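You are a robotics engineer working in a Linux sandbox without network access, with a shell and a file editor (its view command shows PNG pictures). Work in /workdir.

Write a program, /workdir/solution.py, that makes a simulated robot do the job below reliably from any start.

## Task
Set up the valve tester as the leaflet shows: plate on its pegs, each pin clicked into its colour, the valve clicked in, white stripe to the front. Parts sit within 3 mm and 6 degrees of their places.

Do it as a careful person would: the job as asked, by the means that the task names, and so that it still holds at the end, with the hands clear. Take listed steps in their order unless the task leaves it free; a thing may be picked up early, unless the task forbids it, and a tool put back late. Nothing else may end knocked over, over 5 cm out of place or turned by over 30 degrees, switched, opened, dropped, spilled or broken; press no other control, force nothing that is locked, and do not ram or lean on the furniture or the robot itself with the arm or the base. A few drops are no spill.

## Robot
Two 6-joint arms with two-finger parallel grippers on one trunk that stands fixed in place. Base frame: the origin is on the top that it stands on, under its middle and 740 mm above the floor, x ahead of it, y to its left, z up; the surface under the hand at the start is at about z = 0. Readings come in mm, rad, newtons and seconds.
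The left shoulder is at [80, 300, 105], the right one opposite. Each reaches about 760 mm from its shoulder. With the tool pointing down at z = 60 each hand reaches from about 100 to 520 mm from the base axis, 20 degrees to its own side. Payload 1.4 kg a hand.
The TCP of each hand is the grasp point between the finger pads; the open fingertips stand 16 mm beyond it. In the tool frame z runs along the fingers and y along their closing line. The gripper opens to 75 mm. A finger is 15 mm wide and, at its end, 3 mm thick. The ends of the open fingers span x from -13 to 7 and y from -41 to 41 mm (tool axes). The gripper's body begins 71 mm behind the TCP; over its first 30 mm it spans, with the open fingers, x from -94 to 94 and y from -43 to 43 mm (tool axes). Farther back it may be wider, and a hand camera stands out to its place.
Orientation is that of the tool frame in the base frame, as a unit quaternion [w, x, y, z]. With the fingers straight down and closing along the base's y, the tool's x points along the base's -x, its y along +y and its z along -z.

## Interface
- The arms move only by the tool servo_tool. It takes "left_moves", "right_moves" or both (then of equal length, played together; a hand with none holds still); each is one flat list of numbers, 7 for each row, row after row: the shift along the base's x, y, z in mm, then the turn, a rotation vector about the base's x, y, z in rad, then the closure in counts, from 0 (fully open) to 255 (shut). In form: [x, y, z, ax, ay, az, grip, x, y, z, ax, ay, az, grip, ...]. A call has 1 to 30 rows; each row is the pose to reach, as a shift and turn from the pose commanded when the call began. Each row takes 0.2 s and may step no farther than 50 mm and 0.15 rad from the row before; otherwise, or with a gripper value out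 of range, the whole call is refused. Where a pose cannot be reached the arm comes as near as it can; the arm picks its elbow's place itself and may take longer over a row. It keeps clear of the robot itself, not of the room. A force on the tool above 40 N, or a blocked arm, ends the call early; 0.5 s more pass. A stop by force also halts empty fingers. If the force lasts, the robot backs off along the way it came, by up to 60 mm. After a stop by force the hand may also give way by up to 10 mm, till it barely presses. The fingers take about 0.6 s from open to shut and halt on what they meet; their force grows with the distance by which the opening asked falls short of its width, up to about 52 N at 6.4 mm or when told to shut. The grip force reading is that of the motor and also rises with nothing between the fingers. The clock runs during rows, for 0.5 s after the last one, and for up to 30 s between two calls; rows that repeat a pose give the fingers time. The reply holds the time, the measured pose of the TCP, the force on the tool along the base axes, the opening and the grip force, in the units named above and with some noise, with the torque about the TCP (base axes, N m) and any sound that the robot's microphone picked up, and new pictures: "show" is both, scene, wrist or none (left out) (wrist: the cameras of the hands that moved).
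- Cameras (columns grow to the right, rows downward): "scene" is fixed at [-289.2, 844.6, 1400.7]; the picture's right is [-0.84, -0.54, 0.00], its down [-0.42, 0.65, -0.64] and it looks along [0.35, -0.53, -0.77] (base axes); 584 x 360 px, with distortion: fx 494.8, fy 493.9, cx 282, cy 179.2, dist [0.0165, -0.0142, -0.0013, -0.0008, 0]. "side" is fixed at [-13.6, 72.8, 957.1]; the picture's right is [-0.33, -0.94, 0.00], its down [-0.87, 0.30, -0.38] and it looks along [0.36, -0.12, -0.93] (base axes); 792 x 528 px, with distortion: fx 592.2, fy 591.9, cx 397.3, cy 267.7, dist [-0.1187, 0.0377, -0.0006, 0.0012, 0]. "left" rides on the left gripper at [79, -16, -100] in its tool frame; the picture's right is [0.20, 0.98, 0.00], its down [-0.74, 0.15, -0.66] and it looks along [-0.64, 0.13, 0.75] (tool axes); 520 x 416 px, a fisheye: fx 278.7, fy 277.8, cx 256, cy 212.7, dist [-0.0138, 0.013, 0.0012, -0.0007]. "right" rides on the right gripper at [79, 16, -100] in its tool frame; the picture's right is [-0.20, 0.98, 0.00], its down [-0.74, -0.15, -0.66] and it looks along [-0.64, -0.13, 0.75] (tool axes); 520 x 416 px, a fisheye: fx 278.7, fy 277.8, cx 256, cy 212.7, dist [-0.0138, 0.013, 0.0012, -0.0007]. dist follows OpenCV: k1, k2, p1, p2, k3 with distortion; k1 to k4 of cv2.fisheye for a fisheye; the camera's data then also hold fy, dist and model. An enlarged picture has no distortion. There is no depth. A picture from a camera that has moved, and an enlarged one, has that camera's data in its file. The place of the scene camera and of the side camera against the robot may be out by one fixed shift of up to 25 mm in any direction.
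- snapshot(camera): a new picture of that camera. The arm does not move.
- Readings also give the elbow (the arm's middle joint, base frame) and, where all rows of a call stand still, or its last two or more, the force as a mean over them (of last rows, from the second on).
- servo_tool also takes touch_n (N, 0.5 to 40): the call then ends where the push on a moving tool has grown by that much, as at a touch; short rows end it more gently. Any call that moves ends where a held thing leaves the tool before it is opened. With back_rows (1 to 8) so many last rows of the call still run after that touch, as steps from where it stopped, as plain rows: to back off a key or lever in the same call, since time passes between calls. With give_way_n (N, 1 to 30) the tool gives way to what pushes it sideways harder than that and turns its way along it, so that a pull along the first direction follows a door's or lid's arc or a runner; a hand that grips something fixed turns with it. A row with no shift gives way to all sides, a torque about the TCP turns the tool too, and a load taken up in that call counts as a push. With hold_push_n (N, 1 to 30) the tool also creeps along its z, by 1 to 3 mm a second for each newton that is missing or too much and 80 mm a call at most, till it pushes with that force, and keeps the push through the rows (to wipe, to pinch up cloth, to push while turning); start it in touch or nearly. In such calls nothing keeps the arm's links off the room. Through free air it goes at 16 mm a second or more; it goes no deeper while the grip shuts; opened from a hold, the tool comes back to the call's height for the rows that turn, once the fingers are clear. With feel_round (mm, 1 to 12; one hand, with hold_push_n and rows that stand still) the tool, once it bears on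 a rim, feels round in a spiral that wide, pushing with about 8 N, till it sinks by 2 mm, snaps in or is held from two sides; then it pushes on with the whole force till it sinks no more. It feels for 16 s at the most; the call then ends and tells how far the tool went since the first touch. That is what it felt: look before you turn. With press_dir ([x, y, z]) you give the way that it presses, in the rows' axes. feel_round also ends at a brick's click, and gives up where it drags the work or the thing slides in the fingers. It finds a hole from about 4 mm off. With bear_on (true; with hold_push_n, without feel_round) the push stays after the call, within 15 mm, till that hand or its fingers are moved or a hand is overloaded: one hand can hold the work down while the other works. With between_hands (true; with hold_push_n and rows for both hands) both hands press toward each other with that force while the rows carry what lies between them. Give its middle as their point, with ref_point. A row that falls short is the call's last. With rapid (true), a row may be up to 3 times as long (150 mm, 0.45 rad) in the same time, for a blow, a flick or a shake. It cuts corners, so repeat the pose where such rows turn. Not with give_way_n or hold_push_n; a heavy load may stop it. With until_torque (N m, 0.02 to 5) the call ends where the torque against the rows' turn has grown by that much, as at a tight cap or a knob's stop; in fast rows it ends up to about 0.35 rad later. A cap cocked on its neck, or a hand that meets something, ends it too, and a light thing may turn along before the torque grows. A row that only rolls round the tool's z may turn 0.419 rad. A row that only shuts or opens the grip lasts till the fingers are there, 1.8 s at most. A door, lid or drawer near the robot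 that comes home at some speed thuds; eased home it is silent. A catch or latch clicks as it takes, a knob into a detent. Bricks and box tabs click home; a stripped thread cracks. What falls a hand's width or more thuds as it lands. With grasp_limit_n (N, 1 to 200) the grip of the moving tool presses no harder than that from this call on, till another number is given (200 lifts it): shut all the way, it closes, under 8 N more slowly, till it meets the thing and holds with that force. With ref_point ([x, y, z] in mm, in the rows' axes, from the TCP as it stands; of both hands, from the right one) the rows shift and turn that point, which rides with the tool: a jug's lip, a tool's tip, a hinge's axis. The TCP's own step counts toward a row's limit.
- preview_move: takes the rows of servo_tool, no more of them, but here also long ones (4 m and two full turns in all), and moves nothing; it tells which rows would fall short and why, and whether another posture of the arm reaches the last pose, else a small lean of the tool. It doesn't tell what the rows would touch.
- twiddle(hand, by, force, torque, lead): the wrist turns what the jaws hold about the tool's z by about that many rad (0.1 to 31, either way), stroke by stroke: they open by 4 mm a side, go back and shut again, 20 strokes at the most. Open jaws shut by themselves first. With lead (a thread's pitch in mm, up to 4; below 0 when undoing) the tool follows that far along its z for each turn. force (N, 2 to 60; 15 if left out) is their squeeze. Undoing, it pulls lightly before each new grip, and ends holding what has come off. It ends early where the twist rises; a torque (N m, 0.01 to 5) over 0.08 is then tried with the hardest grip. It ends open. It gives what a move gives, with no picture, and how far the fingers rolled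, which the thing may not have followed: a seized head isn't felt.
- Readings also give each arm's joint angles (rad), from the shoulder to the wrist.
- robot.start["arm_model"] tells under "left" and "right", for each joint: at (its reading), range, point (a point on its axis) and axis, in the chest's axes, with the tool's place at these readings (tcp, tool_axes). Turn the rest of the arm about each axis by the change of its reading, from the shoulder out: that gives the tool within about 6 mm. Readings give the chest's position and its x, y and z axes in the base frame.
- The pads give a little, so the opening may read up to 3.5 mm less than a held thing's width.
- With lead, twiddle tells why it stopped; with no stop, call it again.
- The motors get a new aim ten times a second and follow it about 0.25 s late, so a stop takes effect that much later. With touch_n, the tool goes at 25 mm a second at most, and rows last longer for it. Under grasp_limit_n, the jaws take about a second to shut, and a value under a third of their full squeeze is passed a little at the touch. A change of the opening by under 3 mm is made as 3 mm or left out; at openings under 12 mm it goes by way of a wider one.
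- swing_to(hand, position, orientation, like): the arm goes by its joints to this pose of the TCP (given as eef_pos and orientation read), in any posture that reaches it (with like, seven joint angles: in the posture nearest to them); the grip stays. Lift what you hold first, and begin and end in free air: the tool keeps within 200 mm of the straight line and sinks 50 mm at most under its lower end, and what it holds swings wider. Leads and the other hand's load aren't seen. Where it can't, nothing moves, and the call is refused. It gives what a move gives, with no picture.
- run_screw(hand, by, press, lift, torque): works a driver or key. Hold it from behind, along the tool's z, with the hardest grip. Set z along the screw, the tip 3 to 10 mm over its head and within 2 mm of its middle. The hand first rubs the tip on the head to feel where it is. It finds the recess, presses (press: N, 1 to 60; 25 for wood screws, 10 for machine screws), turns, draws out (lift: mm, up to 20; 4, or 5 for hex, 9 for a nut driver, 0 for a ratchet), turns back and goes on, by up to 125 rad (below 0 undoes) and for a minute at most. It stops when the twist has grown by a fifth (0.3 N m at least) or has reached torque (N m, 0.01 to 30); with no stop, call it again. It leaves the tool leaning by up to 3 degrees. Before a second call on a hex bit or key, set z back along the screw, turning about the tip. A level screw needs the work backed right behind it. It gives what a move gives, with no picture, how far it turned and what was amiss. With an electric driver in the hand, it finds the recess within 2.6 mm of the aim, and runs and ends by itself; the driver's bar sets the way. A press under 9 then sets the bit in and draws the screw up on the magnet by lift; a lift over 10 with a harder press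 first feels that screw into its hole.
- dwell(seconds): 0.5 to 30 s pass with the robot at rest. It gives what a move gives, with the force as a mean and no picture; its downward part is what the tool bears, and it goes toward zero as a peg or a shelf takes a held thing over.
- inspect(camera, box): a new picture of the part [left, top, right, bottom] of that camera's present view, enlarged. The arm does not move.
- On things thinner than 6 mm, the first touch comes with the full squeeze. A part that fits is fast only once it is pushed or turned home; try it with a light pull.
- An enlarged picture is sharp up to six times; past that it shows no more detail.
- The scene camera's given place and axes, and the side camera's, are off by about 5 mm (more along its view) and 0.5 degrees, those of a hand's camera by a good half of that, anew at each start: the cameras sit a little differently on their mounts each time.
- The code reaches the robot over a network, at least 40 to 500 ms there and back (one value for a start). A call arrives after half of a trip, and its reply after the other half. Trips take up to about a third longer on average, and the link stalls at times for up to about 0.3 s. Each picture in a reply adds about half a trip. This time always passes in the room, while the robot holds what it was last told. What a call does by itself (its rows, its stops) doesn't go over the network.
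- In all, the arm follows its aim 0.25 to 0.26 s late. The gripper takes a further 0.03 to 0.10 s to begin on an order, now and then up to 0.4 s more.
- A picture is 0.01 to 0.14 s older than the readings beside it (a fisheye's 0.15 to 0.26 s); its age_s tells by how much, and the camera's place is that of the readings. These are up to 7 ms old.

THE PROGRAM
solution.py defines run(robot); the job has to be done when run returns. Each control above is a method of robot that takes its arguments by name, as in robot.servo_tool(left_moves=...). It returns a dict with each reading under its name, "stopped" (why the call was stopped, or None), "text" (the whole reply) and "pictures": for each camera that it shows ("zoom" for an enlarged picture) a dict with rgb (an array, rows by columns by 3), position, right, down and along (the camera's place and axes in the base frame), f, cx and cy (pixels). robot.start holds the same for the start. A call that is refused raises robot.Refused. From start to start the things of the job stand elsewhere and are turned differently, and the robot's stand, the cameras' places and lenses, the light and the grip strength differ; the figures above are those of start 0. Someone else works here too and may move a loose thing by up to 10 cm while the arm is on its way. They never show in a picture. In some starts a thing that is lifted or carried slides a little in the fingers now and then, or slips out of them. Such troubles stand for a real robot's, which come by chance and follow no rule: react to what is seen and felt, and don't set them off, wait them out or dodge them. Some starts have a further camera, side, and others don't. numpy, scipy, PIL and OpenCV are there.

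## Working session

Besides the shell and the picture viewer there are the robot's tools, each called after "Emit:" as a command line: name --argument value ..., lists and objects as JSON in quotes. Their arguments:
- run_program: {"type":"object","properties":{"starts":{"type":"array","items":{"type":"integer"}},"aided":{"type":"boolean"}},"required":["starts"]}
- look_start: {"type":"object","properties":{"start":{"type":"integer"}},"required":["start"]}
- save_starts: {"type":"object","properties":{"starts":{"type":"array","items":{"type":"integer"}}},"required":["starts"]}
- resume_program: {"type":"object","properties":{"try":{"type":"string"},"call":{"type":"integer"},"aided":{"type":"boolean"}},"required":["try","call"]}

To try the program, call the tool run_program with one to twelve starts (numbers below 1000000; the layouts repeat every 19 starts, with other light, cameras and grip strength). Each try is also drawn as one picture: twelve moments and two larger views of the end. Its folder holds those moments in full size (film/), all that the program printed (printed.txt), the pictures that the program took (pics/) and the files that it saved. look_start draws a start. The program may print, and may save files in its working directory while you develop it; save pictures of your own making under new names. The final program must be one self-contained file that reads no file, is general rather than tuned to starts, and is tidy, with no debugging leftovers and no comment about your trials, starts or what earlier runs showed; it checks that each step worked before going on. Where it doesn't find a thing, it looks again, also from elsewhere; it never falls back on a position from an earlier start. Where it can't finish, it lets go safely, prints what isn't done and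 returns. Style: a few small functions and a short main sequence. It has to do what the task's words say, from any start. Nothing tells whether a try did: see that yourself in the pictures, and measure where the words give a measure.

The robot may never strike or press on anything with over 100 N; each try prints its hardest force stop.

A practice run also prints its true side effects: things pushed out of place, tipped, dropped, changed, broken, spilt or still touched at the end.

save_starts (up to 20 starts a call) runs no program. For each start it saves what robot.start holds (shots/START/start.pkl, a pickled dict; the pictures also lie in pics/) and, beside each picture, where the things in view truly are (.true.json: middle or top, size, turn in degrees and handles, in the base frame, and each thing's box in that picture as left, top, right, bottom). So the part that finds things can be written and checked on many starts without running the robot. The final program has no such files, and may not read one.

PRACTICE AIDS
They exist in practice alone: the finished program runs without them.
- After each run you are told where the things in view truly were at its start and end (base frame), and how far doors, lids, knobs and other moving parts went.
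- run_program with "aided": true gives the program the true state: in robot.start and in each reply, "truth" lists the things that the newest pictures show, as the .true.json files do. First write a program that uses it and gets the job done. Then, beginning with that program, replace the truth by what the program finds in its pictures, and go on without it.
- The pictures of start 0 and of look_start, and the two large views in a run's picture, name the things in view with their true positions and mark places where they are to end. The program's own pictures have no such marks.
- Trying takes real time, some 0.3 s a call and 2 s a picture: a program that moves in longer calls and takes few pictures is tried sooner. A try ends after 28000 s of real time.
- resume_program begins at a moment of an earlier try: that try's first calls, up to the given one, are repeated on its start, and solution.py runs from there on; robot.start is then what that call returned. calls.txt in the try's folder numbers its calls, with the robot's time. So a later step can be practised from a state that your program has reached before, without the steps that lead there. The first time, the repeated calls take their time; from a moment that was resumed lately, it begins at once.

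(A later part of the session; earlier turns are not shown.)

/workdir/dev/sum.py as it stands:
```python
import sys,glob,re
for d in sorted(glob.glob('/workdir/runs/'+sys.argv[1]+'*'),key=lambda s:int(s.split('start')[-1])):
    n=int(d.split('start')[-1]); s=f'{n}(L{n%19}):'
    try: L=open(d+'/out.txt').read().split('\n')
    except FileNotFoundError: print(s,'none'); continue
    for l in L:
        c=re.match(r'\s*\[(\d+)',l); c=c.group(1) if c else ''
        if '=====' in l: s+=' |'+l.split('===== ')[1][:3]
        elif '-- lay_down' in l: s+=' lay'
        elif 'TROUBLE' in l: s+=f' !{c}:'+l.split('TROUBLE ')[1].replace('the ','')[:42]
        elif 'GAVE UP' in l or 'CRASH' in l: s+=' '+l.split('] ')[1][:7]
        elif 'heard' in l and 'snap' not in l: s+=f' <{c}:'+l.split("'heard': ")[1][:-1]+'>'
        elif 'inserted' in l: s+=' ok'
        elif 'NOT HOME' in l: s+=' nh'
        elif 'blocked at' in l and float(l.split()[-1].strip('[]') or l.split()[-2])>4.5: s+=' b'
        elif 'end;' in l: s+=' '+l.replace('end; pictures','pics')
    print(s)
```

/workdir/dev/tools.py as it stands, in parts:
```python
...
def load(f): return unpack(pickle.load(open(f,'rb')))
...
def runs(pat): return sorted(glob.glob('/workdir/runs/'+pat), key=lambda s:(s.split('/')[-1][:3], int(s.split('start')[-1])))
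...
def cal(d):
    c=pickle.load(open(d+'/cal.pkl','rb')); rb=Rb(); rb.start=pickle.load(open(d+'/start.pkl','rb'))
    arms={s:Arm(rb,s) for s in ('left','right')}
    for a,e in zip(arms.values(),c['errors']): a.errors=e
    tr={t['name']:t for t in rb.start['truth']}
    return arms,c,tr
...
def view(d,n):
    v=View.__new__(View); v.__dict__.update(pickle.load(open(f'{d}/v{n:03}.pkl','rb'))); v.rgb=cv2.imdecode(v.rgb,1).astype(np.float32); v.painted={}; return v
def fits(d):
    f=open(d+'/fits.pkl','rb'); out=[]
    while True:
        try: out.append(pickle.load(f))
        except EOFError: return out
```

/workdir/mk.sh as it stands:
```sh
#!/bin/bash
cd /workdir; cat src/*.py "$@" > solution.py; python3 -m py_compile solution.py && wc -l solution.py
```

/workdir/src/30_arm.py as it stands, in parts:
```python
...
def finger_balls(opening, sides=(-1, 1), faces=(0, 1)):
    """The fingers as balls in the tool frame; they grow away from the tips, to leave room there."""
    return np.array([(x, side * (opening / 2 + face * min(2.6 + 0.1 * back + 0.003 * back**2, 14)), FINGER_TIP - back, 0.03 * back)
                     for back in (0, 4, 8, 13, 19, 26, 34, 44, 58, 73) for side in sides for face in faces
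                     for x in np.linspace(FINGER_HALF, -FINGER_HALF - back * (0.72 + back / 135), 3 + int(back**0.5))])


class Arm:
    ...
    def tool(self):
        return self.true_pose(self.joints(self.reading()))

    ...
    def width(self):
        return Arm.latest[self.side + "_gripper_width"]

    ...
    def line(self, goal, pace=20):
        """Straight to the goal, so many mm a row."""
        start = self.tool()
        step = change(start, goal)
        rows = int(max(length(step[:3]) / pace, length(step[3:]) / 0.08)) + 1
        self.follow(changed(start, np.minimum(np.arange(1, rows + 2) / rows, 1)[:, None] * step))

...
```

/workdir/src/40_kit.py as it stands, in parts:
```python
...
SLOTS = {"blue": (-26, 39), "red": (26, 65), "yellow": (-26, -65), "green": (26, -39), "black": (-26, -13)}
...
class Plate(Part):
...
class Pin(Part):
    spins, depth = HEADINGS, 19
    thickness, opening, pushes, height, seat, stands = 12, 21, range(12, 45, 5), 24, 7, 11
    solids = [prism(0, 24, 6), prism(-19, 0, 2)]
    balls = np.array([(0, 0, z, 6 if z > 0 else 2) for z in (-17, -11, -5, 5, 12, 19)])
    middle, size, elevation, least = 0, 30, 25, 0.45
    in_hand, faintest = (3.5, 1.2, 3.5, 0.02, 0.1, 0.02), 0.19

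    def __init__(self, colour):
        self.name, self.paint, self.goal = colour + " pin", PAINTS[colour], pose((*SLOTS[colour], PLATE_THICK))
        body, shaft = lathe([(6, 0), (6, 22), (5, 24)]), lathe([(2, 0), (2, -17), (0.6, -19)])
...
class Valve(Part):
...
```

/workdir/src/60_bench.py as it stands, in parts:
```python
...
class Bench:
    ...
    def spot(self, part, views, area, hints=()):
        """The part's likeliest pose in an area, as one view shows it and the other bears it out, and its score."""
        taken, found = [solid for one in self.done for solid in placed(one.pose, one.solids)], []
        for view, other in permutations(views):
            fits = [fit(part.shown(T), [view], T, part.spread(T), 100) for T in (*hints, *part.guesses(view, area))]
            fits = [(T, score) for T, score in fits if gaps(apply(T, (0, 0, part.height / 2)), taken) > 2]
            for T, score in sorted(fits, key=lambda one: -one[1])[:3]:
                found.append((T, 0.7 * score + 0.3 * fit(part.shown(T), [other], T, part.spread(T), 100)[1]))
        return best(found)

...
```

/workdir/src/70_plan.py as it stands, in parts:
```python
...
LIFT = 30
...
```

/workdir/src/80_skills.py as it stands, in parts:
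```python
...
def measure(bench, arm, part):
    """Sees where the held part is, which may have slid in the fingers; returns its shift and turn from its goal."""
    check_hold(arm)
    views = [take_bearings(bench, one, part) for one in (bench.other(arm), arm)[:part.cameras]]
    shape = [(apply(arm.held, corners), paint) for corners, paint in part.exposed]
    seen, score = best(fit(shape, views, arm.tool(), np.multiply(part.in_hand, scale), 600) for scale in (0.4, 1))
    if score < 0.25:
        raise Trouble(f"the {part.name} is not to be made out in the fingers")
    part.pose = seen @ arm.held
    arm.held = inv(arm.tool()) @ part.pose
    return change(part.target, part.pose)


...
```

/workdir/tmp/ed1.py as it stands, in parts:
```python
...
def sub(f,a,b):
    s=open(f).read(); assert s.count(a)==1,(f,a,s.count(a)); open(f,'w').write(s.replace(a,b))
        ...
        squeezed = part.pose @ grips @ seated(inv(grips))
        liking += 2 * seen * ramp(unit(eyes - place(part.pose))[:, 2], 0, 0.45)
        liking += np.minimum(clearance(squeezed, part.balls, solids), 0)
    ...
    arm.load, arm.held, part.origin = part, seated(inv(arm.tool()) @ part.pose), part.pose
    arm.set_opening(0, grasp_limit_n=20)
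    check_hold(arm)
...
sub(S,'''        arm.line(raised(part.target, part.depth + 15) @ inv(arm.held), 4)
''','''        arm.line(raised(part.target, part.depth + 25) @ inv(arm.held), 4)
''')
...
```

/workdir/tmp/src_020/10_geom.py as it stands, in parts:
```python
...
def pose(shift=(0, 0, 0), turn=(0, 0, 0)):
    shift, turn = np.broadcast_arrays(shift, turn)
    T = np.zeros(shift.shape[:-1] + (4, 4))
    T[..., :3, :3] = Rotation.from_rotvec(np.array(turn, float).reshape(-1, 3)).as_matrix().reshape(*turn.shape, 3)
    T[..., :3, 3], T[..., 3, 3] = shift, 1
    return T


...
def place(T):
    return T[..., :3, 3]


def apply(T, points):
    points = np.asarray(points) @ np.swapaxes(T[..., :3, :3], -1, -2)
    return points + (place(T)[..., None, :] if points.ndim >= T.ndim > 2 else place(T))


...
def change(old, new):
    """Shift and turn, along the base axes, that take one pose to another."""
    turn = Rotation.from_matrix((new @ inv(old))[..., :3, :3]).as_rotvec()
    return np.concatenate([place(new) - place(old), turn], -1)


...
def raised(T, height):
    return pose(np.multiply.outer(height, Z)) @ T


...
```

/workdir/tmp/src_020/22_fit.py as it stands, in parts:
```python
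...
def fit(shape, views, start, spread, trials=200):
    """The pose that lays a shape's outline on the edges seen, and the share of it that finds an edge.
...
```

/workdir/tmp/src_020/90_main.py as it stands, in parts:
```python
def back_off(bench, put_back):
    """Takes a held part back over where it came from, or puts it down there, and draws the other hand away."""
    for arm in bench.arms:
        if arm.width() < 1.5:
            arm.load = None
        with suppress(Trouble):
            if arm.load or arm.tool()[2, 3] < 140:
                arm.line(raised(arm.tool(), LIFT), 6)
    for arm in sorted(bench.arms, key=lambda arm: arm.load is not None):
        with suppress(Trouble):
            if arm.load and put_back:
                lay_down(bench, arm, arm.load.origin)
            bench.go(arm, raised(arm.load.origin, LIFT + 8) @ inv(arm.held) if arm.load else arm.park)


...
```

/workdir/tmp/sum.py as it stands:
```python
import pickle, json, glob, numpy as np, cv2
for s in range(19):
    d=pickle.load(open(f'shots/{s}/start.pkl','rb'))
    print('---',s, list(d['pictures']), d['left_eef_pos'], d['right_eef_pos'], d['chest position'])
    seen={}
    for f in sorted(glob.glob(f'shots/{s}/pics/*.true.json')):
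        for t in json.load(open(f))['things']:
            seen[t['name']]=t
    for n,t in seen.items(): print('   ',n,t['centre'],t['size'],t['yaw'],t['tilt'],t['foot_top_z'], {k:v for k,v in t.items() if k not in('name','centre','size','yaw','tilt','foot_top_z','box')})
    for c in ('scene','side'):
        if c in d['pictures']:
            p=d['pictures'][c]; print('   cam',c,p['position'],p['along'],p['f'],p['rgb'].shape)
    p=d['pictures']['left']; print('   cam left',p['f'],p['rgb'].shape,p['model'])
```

```bash
cd /workdir && cat > tmp/ed2.py <<'E'
exec(open('tmp/ed1.py').read().split("sub(A,")[0])
sub(A,'0.003 * back**2, 14)','0.003 * back**2, 22)')
sub(B,'part.height / 2)), taken) > 2]','part.height / 2)), taken) > 4]')
sub(K,'range(12, 45, 5), 24, 7, 11','range(12, 45, 5), 24, 7, 15')
sub(P,'liking += 2 * seen *','liking += 4 * seen *')
sub(S,'grasp_limit_n=20)','grasp_limit_n=200 if part.pose[2, 2] > 0.7 else 20)')
sub(S,'''    shape = [(apply(arm.held, corners), paint) for corners, paint in part.exposed]
''','''    holes = (-np.inf, -np.inf, -change(part.target, arm.tool() @ arm.held)[2])
    shape = [(apply(arm.held, np.maximum(corners, holes)), paint) for corners, paint in part.exposed]
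''')
sub(S,'part.depth + 25)','part.depth + 45)')
sub(M,'''        if arm.width() < 1.5:
            arm.load = None
        with suppress(Trouble):
            if arm.load or arm.tool()[2, 3] < 140:
                arm.line(raised(arm.tool(), LIFT), 6)
''','''        with suppress(Trouble):
            if arm.load or arm.tool()[2, 3] < 140:
                arm.line(raised(arm.tool(), LIFT), 6)
        if arm.width() < 1.5:
            arm.load = None
''')
E
python tmp/ed2.py; export OMP_NUM_THREADS=1; cat > tmp/w4.py <<'E'
exec(open('/workdir/dev/tools.py').read())
parts={p.name:p for p in [Plate(),*(Pin(c) for c in SLOTS),Valve()]}
for d in runs('02[01]*'):
    T0=pickle.load(open(d+'/cal.pkl','rb'))['T']
    F=[f for f in fits(d) if f['caller']=='measure' and 'pin' in f['part']]
    for f,g in zip(F[::2],F[1::2]):
        p=parts[f['part']]; held=f['held'][0]; proud=place(f['start']@held)[2]-98
        if proud>17: continue
        vs=[]
        for n,c in f['views']: v=view(d,n); v.camera=c; vs.append(v)
        sh=[(apply(held,np.maximum(c,(-np.inf,-np.inf,-proud))),pt) for c,pt in p.exposed]
        out=f"{d[-12:]} v{vs[0].n:3} {p.name[:5]:6} exp {proud:4.1f} old "+' '.join(f"{x['result'][1]:.2f}({place(x['result'][0]@held)[2]-98:4.1f})" for x in (f,g))+' new '
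        r=[fit(sh,vs,f['start'],x['spread'],600) for x in (f,g)]
        print(out+' '.join(f"{x[1]:.2f}({place(x[0]@held)[2]-98:4.1f})" for x in r),flush=True)
E
python tmp/w4.py > tmp/w4.txt & (python dev/fake.py 280 1; python dev/fake.py 330 2) 2>&1 | cut -c1-220; wait; cat tmp/w4.txt
```

```text
[243.  75.] blac r[t25 h90 m0.55]->[t25 h105 m0.54] watch d288 e19 x0.61 1s
[[1, 1, 2, 2, 2, 1, 1], [1, 2, 2, 1, 2, 1, 1], [1, 2, 1, 2, 1, 1, 1], [1, 2, 2, 2, 1, 6, 1]]
[[1, 2, 2, 2, 1, 1, 1], [1, 1, 1, 2, 1, 2, 1], [1, 1, 2, 2, 2, 1, 1], [1, 2, 1, 2, 2, 1, 1]]
020_start152 v 62 red p  exp  4.4 old 0.48( 4.5) 0.48( 4.5) new 0.56( 4.4) 0.64( 4.1)
020_start153 v 50 blue   exp  4.5 old 0.48( 5.0) 0.43( 5.1) new 0.60( 4.9) 0.61( 4.8)
020_start153 v 96 yello  exp  4.0 old 0.48( 4.0) 0.43(13.4) new 0.59( 3.9) 0.62( 3.7)
020_start153 v130 green  exp  4.8 old 0.50( 4.8) 0.48( 5.8) new 0.60( 4.8) 0.55( 3.3)
020_start154 v 56 blue   exp  5.2 old 0.48( 5.2) 0.49( 5.2) new 0.59( 5.1) 0.60( 5.1)
020_start154 v110 green  exp  4.9 old 0.45( 5.1) 0.47( 6.3) new 0.54( 5.1) 0.58( 5.0)
020_start154 v136 black  exp  5.0 old 0.58( 5.2) 0.57( 5.2) new 0.65( 5.0) 0.63( 5.3)
020_start159 v 79 yello  exp  6.2 old 0.58( 6.4) 0.58(15.1) new 0.64( 6.1) 0.63( 6.1)
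020_start159 v 83 yello  exp 13.7 old 0.58(14.2) 0.55(19.0) new 0.62(13.7) 0.59(13.2)
020_start159 v 97 yello  exp  5.9 old 0.60( 6.2) 0.57(11.8) new 0.69( 6.2) 0.74( 6.3)
020_start162 v 47 blue   exp  4.1 old 0.41( 4.0) 0.41( 4.0) new 0.52( 4.0) 0.52( 4.0)
020_start163 v 79 green  exp  6.2 old 0.55( 6.3) 0.55( 6.4) new 0.60( 6.3) 0.58( 6.4)
020_start163 v109 black  exp  5.5 old 0.62( 6.2) 0.67( 5.9) new 0.67( 5.6) 0.75( 5.8)
020_start164 v 43 blue   exp  4.2 old 0.53( 4.5) 0.53( 5.5) new 0.59( 4.2) 0.57( 4.4)
020_start164 v121 black  exp  6.0 old 0.57( 6.0) 0.60( 6.1) new 0.64( 5.9) 0.64( 5.8)
020_start166 v100 green  exp  6.8 old 0.50( 7.2) 0.50( 7.3) new 0.59( 7.3) 0.59( 7.3)
020_start166 v158 black  exp  7.6 old 0.60( 7.4) 0.61( 7.4) new 0.66( 7.4) 0.66( 7.4)
020_start168 v 69 yello  exp  5.5 old 0.54( 5.1) 0.53( 5.6) new 0.63( 5.2) 0.66( 5.2)
020_start168 v107 black  exp  5.9 old 0.60( 6.0) 0.59(12.7) new 0.68( 6.0) 0.69( 6.1)
020_start169 v 50 blue   exp  6.2 old 0.60( 6.2) 0.59( 6.3) new 0.66( 6.1) 0.66( 6.1)
020_start169 v110 green  exp  5.8 old 0.56( 5.9) 0.58( 5.9) new 0.57( 5.9) 0.60( 6.1)
021_start171 v 61 red p  exp  7.5 old 0.56( 7.6) 0.57( 7.7) new 0.64( 7.6) 0.63( 7.6)
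021_start171 v101 green  exp  5.4 old 0.52( 5.4) 0.51( 6.1) new 0.59( 5.3) 0.60( 5.3)
021_start172 v 59 blue   exp 10.2 old 0.54(10.9) 0.61(11.3) new 0.55(10.9) 0.64(11.3)
021_start172 v 77 blue   exp 12.9 old 0.65(13.1) 0.57(13.6) new 0.67(13.1) 0.67(13.1)
021_start172 v 83 blue   exp  3.9 old 0.58( 4.3) 0.57( 4.3) new 0.60( 4.3) 0.61( 4.3)
021_start172 v141 yello  exp  5.5 old 0.55( 6.2) 0.57( 6.4) new 0.62( 6.1) 0.60( 6.1)
021_start172 v179 green  exp  4.6 old 0.53( 6.0) 0.55( 6.0) new 0.57( 6.1) 0.58( 6.1)
021_start178 v 74 yello  exp  5.3 old 0.62( 6.5) 0.64( 6.6) new 0.64( 6.6) 0.65( 5.8)
021_start181 v 46 blue   exp  4.0 old 0.47( 4.7) 0.47( 4.7) new 0.55( 4.0) 0.55( 4.1)
021_start181 v 76 red p  exp 13.2 old 0.65(13.6) 0.65(14.7) new 0.69(13.6) 0.71(13.6)
021_start181 v 84 red p  exp 13.3 old 0.69(13.6) 0.67(14.6) new 0.74(13.6) 0.73(13.7)
021_start181 v 92 red p  exp 13.3 old 0.67(13.8) 0.69(14.0) new 0.70(13.8) 0.70(13.8)
021_start181 v 94 red p  exp 16.9 old 0.73(16.1) 0.73(16.1) new 0.76(16.2) 0.76(16.1)
021_start181 v 96 red p  exp 16.1 old 0.73(16.1) 0.73(16.1) new 0.76(16.1) 0.77(16.1)
021_start181 v 98 red p  exp 11.5 old 0.67(11.7) 0.68(11.7) new 0.74(11.6) 0.75(11.6)
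021_start181 v108 red p  exp 12.3 old 0.67(12.2) 0.67(12.2) new 0.71(12.2) 0.73(12.2)
021_start181 v116 red p  exp  5.8 old 0.55( 5.9) 0.55( 5.9) new 0.70( 5.9) 0.70( 5.9)
021_start182 v 86 green  exp  5.6 old 0.44( 5.5) 0.46( 5.6) new 0.56( 5.5) 0.57( 5.6)
021_start182 v116 black  exp  5.7 old 0.54( 5.7) 0.56( 5.7) new 0.61( 5.7) 0.62( 5.8)
021_start183 v 40 blue   exp  6.1 old 0.54( 5.9) 0.53( 5.9) new 0.62( 5.8) 0.62( 5.9)
021_start183 v108 black  exp  5.0 old 0.57( 5.1) 0.56( 5.1) new 0.60( 5.1) 0.60( 5.1)
021_start185 v 85 green  exp  5.8 old 0.52( 6.1) 0.53( 6.1) new 0.61( 6.0) 0.61( 6.1)
021_start185 v119 black  exp  6.6 old 0.55( 6.5) 0.54( 6.5) new 0.65( 6.4) 0.66( 6.4)
021_start187 v 67 yello  exp  5.9 old 0.50( 5.9) 0.50( 6.2) new 0.65( 5.9) 0.66( 6.0)
021_start187 v107 black  exp  4.4 old 0.53( 4.8) 0.53( 4.9) new 0.59( 4.2) 0.61( 4.6)
021_start188 v 43 blue   exp  7.7 old 0.52( 7.9) 0.51( 7.9) new 0.54( 7.3) 0.59( 7.9)
021_start188 v 99 green  exp  5.2 old 0.48( 4.9) 0.48( 5.0) new 0.62( 4.5) 0.60( 5.0)
```

```bash
cd /workdir && ./mk.sh dev/harness.py
```

```text
1381 solution.py
```

Emit:
run_program --starts '[171,191,192,193,194,196,199,200,203,205,208,214]'

```text
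start 171: the program ran to its end; ended at 1081 s after 819 calls; force stops 0; side effects: none; picture: runs/022_start171/film.png
truly, at the start (base frame, mm): punched test plate middle [353.0, 255.0, 21.0], turned -70.0 degrees; red pin middle [283.0, -239.0, 17.0], turned 102.0 degrees; blue pin middle [342.0, -280.0, 34.0], turned -90.0 degrees; black pin middle [292.0, -305.0, 34.0], turned -90.0 degrees; green pin middle [278.0, -204.0, 17.0], turned 35.0 degrees; yellow pin middle [342.0, -230.0, 34.0], turned -90.0 degrees; red based valve middle [422.0, -250.0, 67.0], turned -65.0 degrees; card valve tester middle [362.0, -25.0, 58.0], turned -90.0 degrees; blue job board middle [357.0, -25.0, 16.0], turned -90.0 degrees; valve tester leaflet middle [619.0, 1.0, 133.0], turned -92.0 degrees
truly, at the end (base frame, mm): punched test plate middle [325.0, -25.0, 105.0], turned -90.0 degrees; red pin middle [350.0, 40.0, 101.0], turned -150.0 degrees; blue pin middle [298.0, 14.0, 101.0], turned -75.0 degrees; black pin middle [298.0, -38.0, 101.0], turned -89.0 degrees; green pin middle [350.0, -64.0, 101.0], turned -96.0 degrees; yellow pin middle [298.0, -90.0, 101.0], turned -89.0 degrees; red based valve middle [412.0, -103.0, 135.0], turned -89.0 degrees; card valve tester middle [362.0, -25.0, 58.0], turned -90.0 degrees; blue job board middle [357.0, -25.0, 16.0], turned -90.0 degrees
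Setback: the red pin is not where it was.
Setback: the green pin is not between the fingers.
Setback: the green pin is not between the fingers.

start 191: the program ran to its end; ended at 1204 s after 878 calls; force stops 0; side effects: none; picture: runs/022_start191/film.png
truly, at the start (base frame, mm): punched test plate middle [346.0, 301.0, 21.0], turned 148.0 degrees; red pin middle [292.0, -205.0, 34.0], turned -90.0 degrees; blue pin middle [325.0, -223.0, 17.0], turned 4.0 degrees; black pin middle [292.0, -255.0, 34.0], turned -90.0 degrees; green pin middle [283.0, -134.0, 17.0], turned -2.0 degrees; yellow pin middle [321.0, -179.0, 17.0], turned -95.0 degrees; red based valve middle [422.0, -200.0, 67.0], turned -65.0 degrees; card valve tester middle [362.0, 25.0, 58.0], turned -90.0 degrees; blue job board middle [357.0, 25.0, 16.0], turned -90.0 degrees; valve tester leaflet middle [627.0, 41.0, 133.0], turned -90.0 degrees
truly, at the end (base frame, mm): punched test plate middle [324.0, 26.0, 105.0], turned -90.0 degrees; red pin middle [350.0, 90.0, 101.0], turned -61.0 degrees; blue pin middle [298.0, 64.0, 101.0], turned 175.0 degrees; black pin middle [298.0, 12.0, 101.0], turned -91.0 degrees; green pin middle [350.0, -14.0, 101.0], turned 168.0 degrees; yellow pin middle [298.0, -40.0, 101.0], turned -110.0 degrees; red based valve middle [467.0, -164.0, 32.0], turned -45.0 degrees; card valve tester middle [362.0, 25.0, 58.0], turned -90.0 degrees; blue job board middle [357.0, 25.0, 16.0], turned -90.0 degrees; valve tester leaflet middle [627.0, 41.0, 133.0], turned -90.0 degrees
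Setback: the right arm stopped: stopped in row 8 (right hand): the held thing left the tool; the commanded pose is now the measured one.
Setback: the valve is not between the fingers.
Setback: the valve is not where it was.
Setback: the valve is not where it was.
Setback: the valve is not to be seen.

start 192: the program ran to its end; ended at 902 s after 686 calls; force stops 0; side effects: none; picture: runs/022_start192/film.png
truly, at the start (base frame, mm): punched test plate middle [357.0, 187.0, 21.0], turned -86.0 degrees; red pin middle [292.0, -305.0, 34.0], turned -90.0 degrees; blue pin middle [353.0, -341.0, 17.0], turned 115.0 degrees; black pin middle [277.0, -334.0, 17.0], turned -56.0 degrees; green pin middle [282.0, -277.0, 17.0], turned 27.0 degrees; yellow pin middle [342.0, -280.0, 34.0], turned -90.0 degrees; red based valve middle [423.0, -302.0, 67.0], turned -65.0 degrees; card valve tester middle [362.0, -75.0, 58.0], turned -90.0 degrees; blue job board middle [357.0, -75.0, 16.0], turned -90.0 degrees; valve tester leaflet middle [622.0, -90.0, 133.0], turned -91.0 degrees
truly, at the end (base frame, mm): punched test plate middle [324.0, -75.0, 105.0], turned -90.0 degrees; red pin middle [350.0, -10.0, 101.0], turned -89.0 degrees; blue pin middle [298.0, -36.0, 101.0], turned -157.0 degrees; black pin middle [298.0, -88.0, 101.0], turned 168.0 degrees; green pin middle [350.0, -114.0, 101.0], turned 164.0 degrees; yellow pin middle [298.0, -140.0, 101.0], turned -89.0 degrees; red based valve middle [412.0, -153.0, 135.0], turned -89.0 degrees; card valve tester middle [362.0, -75.0, 58.0], turned -90.0 degrees; blue job board middle [357.0, -75.0, 16.0], turned -90.0 degrees; valve tester leaflet middle [622.0, -90.0, 133.0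], turned -91.0 degrees

start 193: the program ran to its end; ended at 986 s after 526 calls; force stops 0; side effects: none; picture: runs/022_start193/film.png
truly, at the start (base frame, mm): punched test plate middle [357.0, 287.0, 21.0], turned -86.0 degrees; red pin middle [292.0, -205.0, 34.0], turned -90.0 degrees; blue pin middle [342.0, -230.0, 34.0], turned -90.0 degrees; black pin middle [295.0, -275.0, 17.0], turned 40.0 degrees; green pin middle [292.0, -155.0, 34.0], turned -90.0 degrees; yellow pin middle [342.0, -180.0, 34.0], turned -90.0 degrees; red based valve middle [422.0, -200.0, 67.0], turned -65.0 degrees; card valve tester middle [362.0, 25.0, 58.0], turned -90.0 degrees; blue job board middle [357.0, 25.0, 16.0], turned -90.0 degrees; valve tester leaflet middle [618.0, -2.0, 133.0], turned -91.0 degrees
truly, at the end (base frame, mm): punched test plate middle [324.0, 25.0, 105.0], turned -90.0 degrees; red pin middle [350.0, 90.0, 101.0], turned -45.0 degrees; blue pin middle [298.0, 64.0, 101.0], turned -60.0 degrees; black pin middle [298.0, 12.0, 101.0], turned -58.0 degrees; green pin middle [350.0, -14.0, 101.0], turned -90.0 degrees; yellow pin middle [298.0, -40.0, 101.0], turned -90.0 degrees; red based valve middle [412.0, -53.0, 135.0], turned -90.0 degrees; card valve tester middle [362.0, 25.0, 58.0], turned -90.0 degrees; blue job board middle [357.0, 25.0, 16.0], turned -90.0 degrees

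start 194: the program ran to its end; ended at 779 s after 515 calls; force stops 0; side effects: none; picture: runs/022_start194/film.png
truly, at the start (base frame, mm): punched test plate middle [349.0, 298.0, 21.0], turned 18.0 degrees; red pin middle [292.0, -205.0, 34.0], turned -90.0 degrees; blue pin middle [342.0, -230.0, 34.0], turned -90.0 degrees; black pin middle [292.0, -255.0, 34.0], turned -90.0 degrees; green pin middle [274.0, -175.0, 17.0], turned 38.0 degrees; yellow pin middle [342.0, -180.0, 34.0], turned -90.0 degrees; red based valve middle [422.0, -200.0, 67.0], turned -65.0 degrees; card valve tester middle [362.0, 25.0, 58.0], turned -90.0 degrees; blue job board middle [357.0, 25.0, 16.0], turned -90.0 degrees; valve tester leaflet middle [612.0, 24.0, 133.0], turned -90.0 degrees
truly, at the end (base frame, mm): punched test plate middle [324.0, 25.0, 105.0], turned -90.0 degrees; red pin middle [350.0, 90.0, 101.0], turned -133.0 degrees; blue pin middle [298.0, 64.0, 101.0], turned -58.0 degrees; black pin middle [298.0, 12.0, 101.0], turned -88.0 degrees; green pin middle [350.0, -14.0, 101.0], turned 121.0 degrees; yellow pin middle [298.0, -40.0, 101.0], turned -88.0 degrees; red based valve middle [412.0, -53.0, 135.0], turned -90.0 degrees; card valve tester middle [362.0, 25.0, 58.0], turned -90.0 degrees; blue job board middle [357.0, 25.0, 16.0], turned -90.0 degrees; valve tester leaflet middle [612.0, 24.0, 133.0], turned -90.0 degrees

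start 196: the program ran to its end; ended at 961 s after 528 calls; force stops 0; side effects: none; picture: runs/022_start196/film.png
truly, at the start (base frame, mm): punched test plate middle [357.0, 287.0, 21.0], turned -86.0 degrees; red pin middle [292.0, -205.0, 34.0], turned -90.0 degrees; blue pin middle [339.0, -251.0, 17.0], turned 6.0 degrees; black pin middle [292.0, -255.0, 34.0], turned -90.0 degrees; green pin middle [292.0, -155.0, 34.0], turned -90.0 degrees; yellow pin middle [342.0, -180.0, 34.0], turned -90.0 degrees; red based valve middle [422.0, -200.0, 67.0], turned -65.0 degrees; card valve tester middle [362.0, 25.0, 58.0], turned -90.0 degrees; blue job board middle [357.0, 25.0, 16.0], turned -90.0 degrees; valve tester leaflet middle [623.0, 28.0, 133.0], turned -91.0 degrees
truly, at the end (base frame, mm): punched test plate middle [324.0, 25.0, 105.0], turned -90.0 degrees; red pin middle [350.0, 90.0, 101.0], turned -59.0 degrees; blue pin middle [298.0, 64.0, 101.0], turned -128.0 degrees; black pin middle [298.0, 12.0, 101.0], turned -74.0 degrees; green pin middle [350.0, -14.0, 101.0], turned -73.0 degrees; yellow pin middle [298.0, -40.0, 101.0], turned -74.0 degrees; red based valve middle [412.0, -53.0, 135.0], turned -90.0 degrees; card valve tester middle [362.0, 25.0, 58.0], turned -90.0 degrees; blue job board middle [357.0, 25.0, 16.0], turned -90.0 degrees; valve tester leaflet middle [623.0, 28.0, 133.0], turned -91.0 degrees

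start 199: the program ran to its end; ended at 2283 s after 3135 calls; force stops 0; side effects: none; picture: runs/022_start199/film.png
truly, at the start (base frame, mm): punched test plate middle [307.0, 187.0, 21.0], turned -86.0 degrees; red pin middle [242.0, -305.0, 34.0], turned -90.0 degrees; blue pin middle [292.0, -330.0, 34.0], turned -90.0 degrees; black pin middle [242.0, -355.0, 34.0], turned -90.0 degrees; green pin middle [257.0, -241.0, 17.0], turned 69.0 degrees; yellow pin middle [292.0, -280.0, 34.0], turned -90.0 degrees; red based valve middle [372.0, -300.0, 67.0], turned -65.0 degrees; card valve tester middle [312.0, -75.0, 58.0], turned -90.0 degrees; blue job board middle [307.0, -75.0, 16.0], turned -90.0 degrees; valve tester leaflet middle [560.0, -75.0, 133.0], turned -90.0 degrees
truly, at the end (base frame, mm): punched test plate middle [274.0, -75.0, 105.0], turned -90.0 degrees; red pin middle [300.0, -10.0, 101.0], turned -89.0 degrees; blue pin middle [248.0, -36.0, 101.0], turned -90.0 degrees; black pin middle [248.0, -88.0, 101.0], turned -89.0 degrees; green pin middle [300.0, -114.0, 101.0], turned -126.0 degrees; yellow pin middle [248.0, -140.0, 101.0], turned -88.0 degrees; red based valve middle [362.0, -153.0, 135.0], turned -90.0 degrees; card valve tester middle [312.0, -75.0, 58.0], turned -90.0 degrees; blue job board middle [307.0, -75.0, 16.0], turned -90.0 degrees; valve tester leaflet middle [560.0, -75.0, 133.0], turned -90.0 degrees

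start 200: the program ran to its end; ended at 1557 s after 2914 calls; force stops 0; side effects: none; picture: runs/022_start200/film.png
truly, at the start (base frame, mm): punched test plate middle [307.0, 237.0, 21.0], turned -86.0 degrees; red pin middle [257.0, -243.0, 17.0], turned 128.0 degrees; blue pin middle [276.0, -284.0, 17.0], turned -32.0 degrees; black pin middle [242.0, -305.0, 34.0], turned -90.0 degrees; green pin middle [242.0, -205.0, 34.0], turned -90.0 degrees; yellow pin middle [292.0, -230.0, 34.0], turned -90.0 degrees; red based valve middle [372.0, -250.0, 67.0], turned -65.0 degrees; card valve tester middle [312.0, -25.0, 58.0], turned -90.0 degrees; blue job board middle [307.0, -25.0, 16.0], turned -90.0 degrees; valve tester leaflet middle [563.0, -28.0, 133.0], turned -91.0 degrees
truly, at the end (base frame, mm): punched test plate middle [274.0, -25.0, 105.0], turned -90.0 degrees; red pin middle [300.0, 40.0, 101.0], turned -145.0 degrees; blue pin middle [248.0, 14.0, 106.0], turned -146.0 degrees; black pin middle [248.0, -38.0, 101.0], turned -119.0 degrees; green pin middle [300.0, -64.0, 101.0], turned -89.0 degrees; yellow pin middle [248.0, -90.0, 101.0], turned -75.0 degrees; red based valve middle [362.0, -103.0, 135.0], turned -90.0 degrees; card valve tester middle [312.0, -25.0, 58.0], turned -90.0 degrees; blue job board middle [307.0, -25.0, 16.0], turned -90.0 degrees; valve tester leaflet middle [563.0, -28.0, 133.0], turned -91.0 degrees
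Setback: no grip reaches the blue pin.
Setback: no grip reaches the blue pin.
Setback: no grip reaches the blue pin.
Setback: no grip reaches the blue pin.
Setback: no grip reaches the blue pin.

start 203: the program ran to its end; ended at 855 s after 553 calls; force stops 0; side effects: none; picture: runs/022_start203/film.png
truly, at the start (base frame, mm): punched test plate middle [357.0, 287.0, 21.0], turned -86.0 degrees; red pin middle [292.0, -205.0, 34.0], turned -90.0 degrees; blue pin middle [342.0, -230.0, 34.0], turned -90.0 degrees; black pin middle [282.0, -265.0, 17.0], turned -97.0 degrees; green pin middle [292.0, -155.0, 34.0], turned -90.0 degrees; yellow pin middle [342.0, -180.0, 34.0], turned -90.0 degrees; red based valve middle [422.0, -200.0, 67.0], turned -65.0 degrees; card valve tester middle [362.0, 25.0, 58.0], turned -90.0 degrees; blue job board middle [357.0, 25.0, 16.0], turned -90.0 degrees; valve tester leaflet middle [625.0, 53.0, 133.0], turned -91.0 degrees
truly, at the end (base frame, mm): punched test plate middle [324.0, 25.0, 105.0], turned -90.0 degrees; red pin middle [350.0, 90.0, 101.0], turned -28.0 degrees; blue pin middle [298.0, 64.0, 101.0], turned -58.0 degrees; black pin middle [298.0, 12.0, 101.0], turned -8.0 degrees; green pin middle [350.0, -14.0, 101.0], turned -73.0 degrees; yellow pin middle [298.0, -40.0, 101.0], turned -88.0 degrees; red based valve middle [412.0, -53.0, 135.0], turned -90.0 degrees; card valve tester middle [362.0, 25.0, 58.0], turned -90.0 degrees; blue job board middle [357.0, 25.0, 16.0], turned -90.0 degrees; valve tester leaflet middle [625.0, 53.0, 133.0], turned -91.0 degrees
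Setback: the black pin is not between the fingers.

start 205: the program ran to its end; ended at 795 s after 548 calls; force stops 0; side effects: none; picture: runs/022_start205/film.png
truly, at the start (base frame, mm): punched test plate middle [364.0, 248.0, 21.0], turned 104.0 degrees; red pin middle [292.0, -255.0, 34.0], turned -90.0 degrees; blue pin middle [342.0, -280.0, 34.0], turned -90.0 degrees; black pin middle [292.0, -305.0, 34.0], turned -90.0 degrees; green pin middle [292.0, -205.0, 34.0], turned -90.0 degrees; yellow pin middle [341.0, -215.0, 17.0], turned 146.0 degrees; red based valve middle [422.0, -250.0, 67.0], turned -65.0 degrees; card valve tester middle [362.0, -25.0, 58.0], turned -90.0 degrees; blue job board middle [357.0, -25.0, 16.0], turned -90.0 degrees; valve tester leaflet middle [619.0, -9.0, 133.0], turned -92.0 degrees
truly, at the end (base frame, mm): punched test plate middle [324.0, -25.0, 105.0], turned -90.0 degrees; red pin middle [350.0, 40.0, 101.0], turned -92.0 degrees; blue pin middle [298.0, 14.0, 101.0], turned -77.0 degrees; black pin middle [298.0, -38.0, 101.0], turned -92.0 degrees; green pin middle [350.0, -64.0, 101.0], turned -92.0 degrees; yellow pin middle [298.0, -90.0, 101.0], turned 172.0 degrees; red based valve middle [412.0, -103.0, 135.0], turned -90.0 degrees; card valve tester middle [362.0, -25.0, 58.0], turned -90.0 degrees; blue job board middle [357.0, -25.0, 16.0], turned -90.0 degrees; valve tester leaflet middle [619.0, -9.0, 133.0], turned -92.0 degrees
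Setback: a move of the left arm was refused: row 1 steps farther than a row can; nothing moved.

start 208: the program ran to its end; ended at 1186 s after 1222 calls; force stops 0; side effects: none; picture: runs/022_start208/film.png
truly, at the start (base frame, mm): punched test plate middle [307.0, 237.0, 21.0], turned -86.0 degrees; red pin middle [242.0, -255.0, 34.0], turned -90.0 degrees; blue pin middle [292.0, -280.0, 34.0], turned -90.0 degrees; black pin middle [242.0, -305.0, 34.0], turned -90.0 degrees; green pin middle [242.0, -205.0, 34.0], turned -90.0 degrees; yellow pin middle [282.0, -216.0, 17.0], turned 168.0 degrees; red based valve middle [372.0, -250.0, 67.0], turned -65.0 degrees; card valve tester middle [312.0, -25.0, 58.0], turned -90.0 degrees; blue job board middle [307.0, -25.0, 16.0], turned -90.0 degrees; valve tester leaflet middle [564.0, -22.0, 133.0], turned -91.0 degrees
truly, at the end (base frame, mm): punched test plate middle [274.0, -26.0, 105.0], turned -90.0 degrees; red pin middle [300.0, 40.0, 101.0], turned -91.0 degrees; blue pin middle [248.0, 14.0, 101.0], turned -91.0 degrees; black pin middle [248.0, -38.0, 101.0], turned -90.0 degrees; green pin middle [300.0, -64.0, 101.0], turned -91.0 degrees; yellow pin middle [248.0, -90.0, 101.0], turned 60.0 degrees; red based valve middle [362.0, -103.0, 135.0], turned -90.0 degrees; card valve tester middle [312.0, -25.0, 58.0], turned -90.0 degrees; blue job board middle [307.0, -25.0, 16.0], turned -90.0 degrees; valve tester leaflet middle [564.0, -22.0, 133.0], turned -91.0 degrees

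start 214: the program ran to its end; ended at 603 s after 466 calls; force stops 0; side effects: none; picture: runs/022_start214/film.png
truly, at the start (base frame, mm): punched test plate middle [305.0, 271.0, 21.0], turned -162.0 degrees; red pin middle [242.0, -205.0, 34.0], turned -90.0 degrees; blue pin middle [292.0, -230.0, 34.0], turned -90.0 degrees; black pin middle [242.0, -255.0, 34.0], turned -90.0 degrees; green pin middle [242.0, -155.0, 34.0], turned -90.0 degrees; yellow pin middle [292.0, -180.0, 34.0], turned -90.0 degrees; red based valve middle [372.0, -200.0, 67.0], turned -65.0 degrees; card valve tester middle [312.0, 25.0, 58.0], turned -90.0 degrees; blue job board middle [307.0, 25.0, 16.0], turned -90.0 degrees; valve tester leaflet middle [564.0, 32.0, 133.0], turned -88.0 degrees
truly, at the end (base frame, mm): punched test plate middle [274.0, 25.0, 105.0], turned -90.0 degrees; red pin middle [300.0, 90.0, 101.0], turned -30.0 degrees; blue pin middle [248.0, 64.0, 101.0], turned -60.0 degrees; black pin middle [248.0, 12.0, 101.0], turned -119.0 degrees; green pin middle [300.0, -14.0, 101.0], turned -15.0 degrees; yellow pin middle [248.0, -40.0, 101.0], turned -16.0 degrees; red based valve middle [362.0, -53.0, 135.0], turned -90.0 degrees; card valve tester middle [312.0, 25.0, 58.0], turned -90.0 degrees; blue job board middle [307.0, 25.0, 16.0], turned -90.0 degrees; valve tester leaflet middle [564.0, 32.0, 133.0], turned -88.0 degrees
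```

```bash
cd /workdir; python dev/sum.py 022 | cut -c1-520; awk '/===== valve/,/end;/' runs/022_start191/out.txt | grep -v "preview ref" | cut -c1-240 | head -60
```

```text
171(L0): |pla ok |blu ok |red !173:red pin is not where it was lay nh ok |yel ok |gre !533:green pin is not between fingers !556:green pin is not between fingers nh ok |bla ok |val ok [819 1081s] pics 149 cpu 114
191(L1): |pla ok |blu lay b nh ok |red ok |yel lay nh ok |gre lay nh ok |bla ok |val !764:right arm stopped: stopped in row 8 (right !786:valve is not between fingers !805:valve is not where it was !831:valve is not where it was !874:valve is not to be seen GAVE UP [878 1204s] pics 187 cpu 128
192(L2): |pla ok |blu lay nh ok |red ok |yel ok |gre lay nh ok |bla nh ok |val ok [686 902s] pics 156 cpu 102
193(L3): |pla ok |blu b ok |red b ok |yel ok |gre ok |bla lay nh ok |val ok [526 986s] pics 133 cpu 88
194(L4): |pla ok |blu ok |red ok |yel ok |gre nh ok |bla ok |val ok [515 779s] pics 120 cpu 72
196(L6): |pla ok |blu lay nh ok |red ok |yel ok |gre ok |bla ok |val ok [528 961s] pics 132 cpu 85
199(L9): |pla ok |blu ok |red ok |yel ok |gre lay lay lay lay lay lay lay lay lay lay nh ok |bla ok |val ok [3135 2283s] pics 164 cpu 151
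200(L10): |pla ok |blu lay nh !232:no grip reaches blue pin !238:no grip reaches blue pin !254:no grip reaches blue pin !260:no grip reaches blue pin !266:no grip reaches blue pin GAVE UP |red lay lay lay lay lay lay lay lay b b nh ok |yel ok |gre ok |bla ok |val ok [2914 1557s] pics 179 cpu 194
203(L13): |pla ok |blu ok |red ok |yel ok |gre ok |bla !336:black pin is not between fingers lay nh ok |val ok [553 855s] pics 126 cpu 84
205(L15): |pla !65:a move of left arm was refused: row 1 step ok |blu ok |red ok |yel lay b nh ok |gre ok |bla ok |val ok [547 795s] pics 131 cpu 81
208(L18): |pla ok |blu ok |red ok |yel lay nh lay nh b nh ok |gre ok |bla ok |val ok [1222 1186s] pics 156 cpu 116
214(L5): |pla ok |blu ok |red ok |yel ok |gre ok |bla ok |val ok [466 602s] pics 108 cpu 66
[744 951s] ===== valve
   [747 960s] r n3 [0. 0. 0.]  pos [ 351.1 -188.2  225.4] F [2.4 1.1 2.6] w 75.0  
[750 965s]   STUDY valve v150 0.68 [ 404.1 -206.7   29.7] z-axis [  0.   0. 100.] hd 23
[750 965s] plan valve 0.1s right tool z [ 39.  31. -87.] x [-68. -54. -50.] grip [-4.9 -1.3 91.9] rest None
[750 965s] -- pick
   [751 968s] r n3 [0. 0. 0.]  pos [ 382.5 -264.9  220.3] F [-3.6  1.7 -3.8] w 55.0  
[755 972s]   fit look_again [152] 0.61 moved [-3.   2.5 -1.5  0.2 -0.9  0.9]
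[759 978s]   fit look_again [153] 0.65 moved [ 1.1 -0.4  0.2 -0.3  0.3  0.4]
   [763 983s] r n3 [0. 0. 0.] {'grasp_limit_n': 200} pos [ 417.6 -198.1  130. ] F [-0.4 -1.1  1.2] w 24.6  
   [764 986s] r n8 [-0.5 -0.1 38. ]  pos [ 416.  -198.6  163.1] F [3.2 0.3 1.9] w 0.0 stopped in row 8 (right hand): the held thing left the tool; the commanded pose is now the measured one {'stopped in row 8 (right hand)': 'the held thing 
[764 986s] TROUBLE the right arm stopped: stopped in row 8 (right hand): the held thing left the tool; the commanded pose is now the measured one
[764 986s] -- back_off
   [769 995s] r n3 [0. 0. 0.]  pos [ 344.5 -213.8  222.2] F [ 0.9 -0.8  1.9] w 74.8  
[772 1000s]   STUDY valve v154 0.36 [ 426.8 -192.2   26.3] z-axis [  1.  -2. 100.] hd 72
[772 1000s] plan valve 0.1s right tool z [ 19.  63. -76.] x [-25. -71. -65.] grip [-6.8  0.  91.1] rest None
[772 1000s] -- pick
   [773 1003s] r n3 [0. 0. 0.]  pos [ 411.4 -250.6  197.5] F [-2.8  1.6 -3.4] w 54.8  
[779 1011s]   fit look_again [156] 0.31 moved [-1.   1.8  0.7 -0.2 -0.3 -1.3]
[782 1014s]   fit look_again [157] 0.31 moved [-1.4  0.6 -0.  -0.1 -0.6  0.4]
   [785 1018s] r n3 [0. 0. 0.] {'grasp_limit_n': 200} pos [ 441.6 -189.9  127.6] F [ 3.7 -1.1  1.2] w 0.0  
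   [786 1020s] r n3 [0. 0. 0.]  pos [ 441.6 -189.7  127.6] F [3.4 0.1 1.7] w 54.8  
[786 1020s] TROUBLE the valve is not between the fingers
[786 1020s] -- back_off
   [792 1031s] r n3 [0. 0. 0.]  pos [ 372.7 -219.3  221.2] F [-0.5 -0.8  0.5] w 74.8  
[795 1035s]   STUDY valve v158 0.36 [ 426.9 -193.3   26.4] z-axis [  1.  -3. 100.] hd 72
[795 1035s] plan valve 0.1s right tool z [ 19.  63. -75.] x [-25. -71. -66.] grip [-6.8  0.  91.1] rest None
[795 1035s] -- pick
   [796 1038s] r n3 [0. 0. 0.]  pos [ 426.8 -246.8  233.7] F [-2.5  1.  -2. ] w 54.8  
[800 1042s]   fit look_again [160] 0.29 moved [-0.8  1.   0.5 -0.2  0.2 -1. ]
[805 1047s]   fit look_again [161] 0.28 moved [-2.9  2.5  0.3 -0.5 -0.4 -0.3]
[805 1047s] TROUBLE the valve is not where it was
[805 1047s] -- back_off
   [811 1060s] r n3 [0. 0. 0.]  pos [ 362.1 -225.8  218.7] F [ 1.  -1.3  3.1] w 74.8  
[818 1069s] survey (10, -240) 1.1s cups [(275, -258), (277, -158), (276, -208), (326, -234), (327, -184)]
[822 1077s]   STUDY valve v166 0.42 [ 425.9 -194.2   26.8] z-axis [  6.  -1. 100.] hd 74
[822 1077s] plan valve 0.0s right tool z [ -4.  51. -86.] x [ -4. -86. -51.] grip [-4.9 -1.3 91.9] rest None
[822 1077s] -- pick
   [823 1080s] r n3 [0. 0. 0.]  pos [ 406.8 -228.7  219.7] F [-1.3  0.5 -0.9] w 54.8  
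[827 1086s]   fit look_again [168] 0.29 moved [ 1.   0.  -0.  -0.6  0.6  0. ]
[831 1091s]   fit look_again [169] 0.27 moved [ 0.4  0.5  0.4 -0.2  0.9 -0. ]
[831 1091s] TROUBLE the valve is not where it was
[831 1091s] -- back_off
   [836 1103s] r n3 [0. 0. 0.]  pos [ 388.2 -220.7  243.9] F [-1.2 -0.9  1. ] w 74.8  
[843 1117s] survey (10, -240) 1.3s cups [(276, -208), (277, -158), (275, -259), (325, -235), (327, -184)]
[851 1137s] survey (30, -400) 0.6s cups [(276, -208), (277, -158), (327, -184), (325, -235), (274, -260)]
[856 1148s] survey (20, 0) 1.7s cups [(276, -208), (277, -158), (327, -184), (325, -235), (274, -260)]
[861 1162s] survey (-110, -130) 0.8s cups [(212, 28), (278, -157), (327, -233), (328, -183), (279, -207), (276, -256)]
[866 1177s] survey (-110, 130) 0.7s cups [(278, -157), (327, -233), (328, -183), (279, -207), (276, -256), (212, 17)]
[870 1186s] survey (30, 250) 0.8s cups [(278, -157), (327, -233), (328, -183), (279, -207), (276, -256), (212, 17)]
[874 1198s] survey (30, 400) 0.6s cups [(278, -157), (327, -233), (328, -183), (279, -207), (276, -256), (212, 17)]
[874 1198s] TROUBLE the valve is not to be seen
[874 1198s] GAVE UP valve
[874 1198s] -- back_off
[876 1202s] -- back_off
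[878 1204s] end; pictures 187 cpu 128
```

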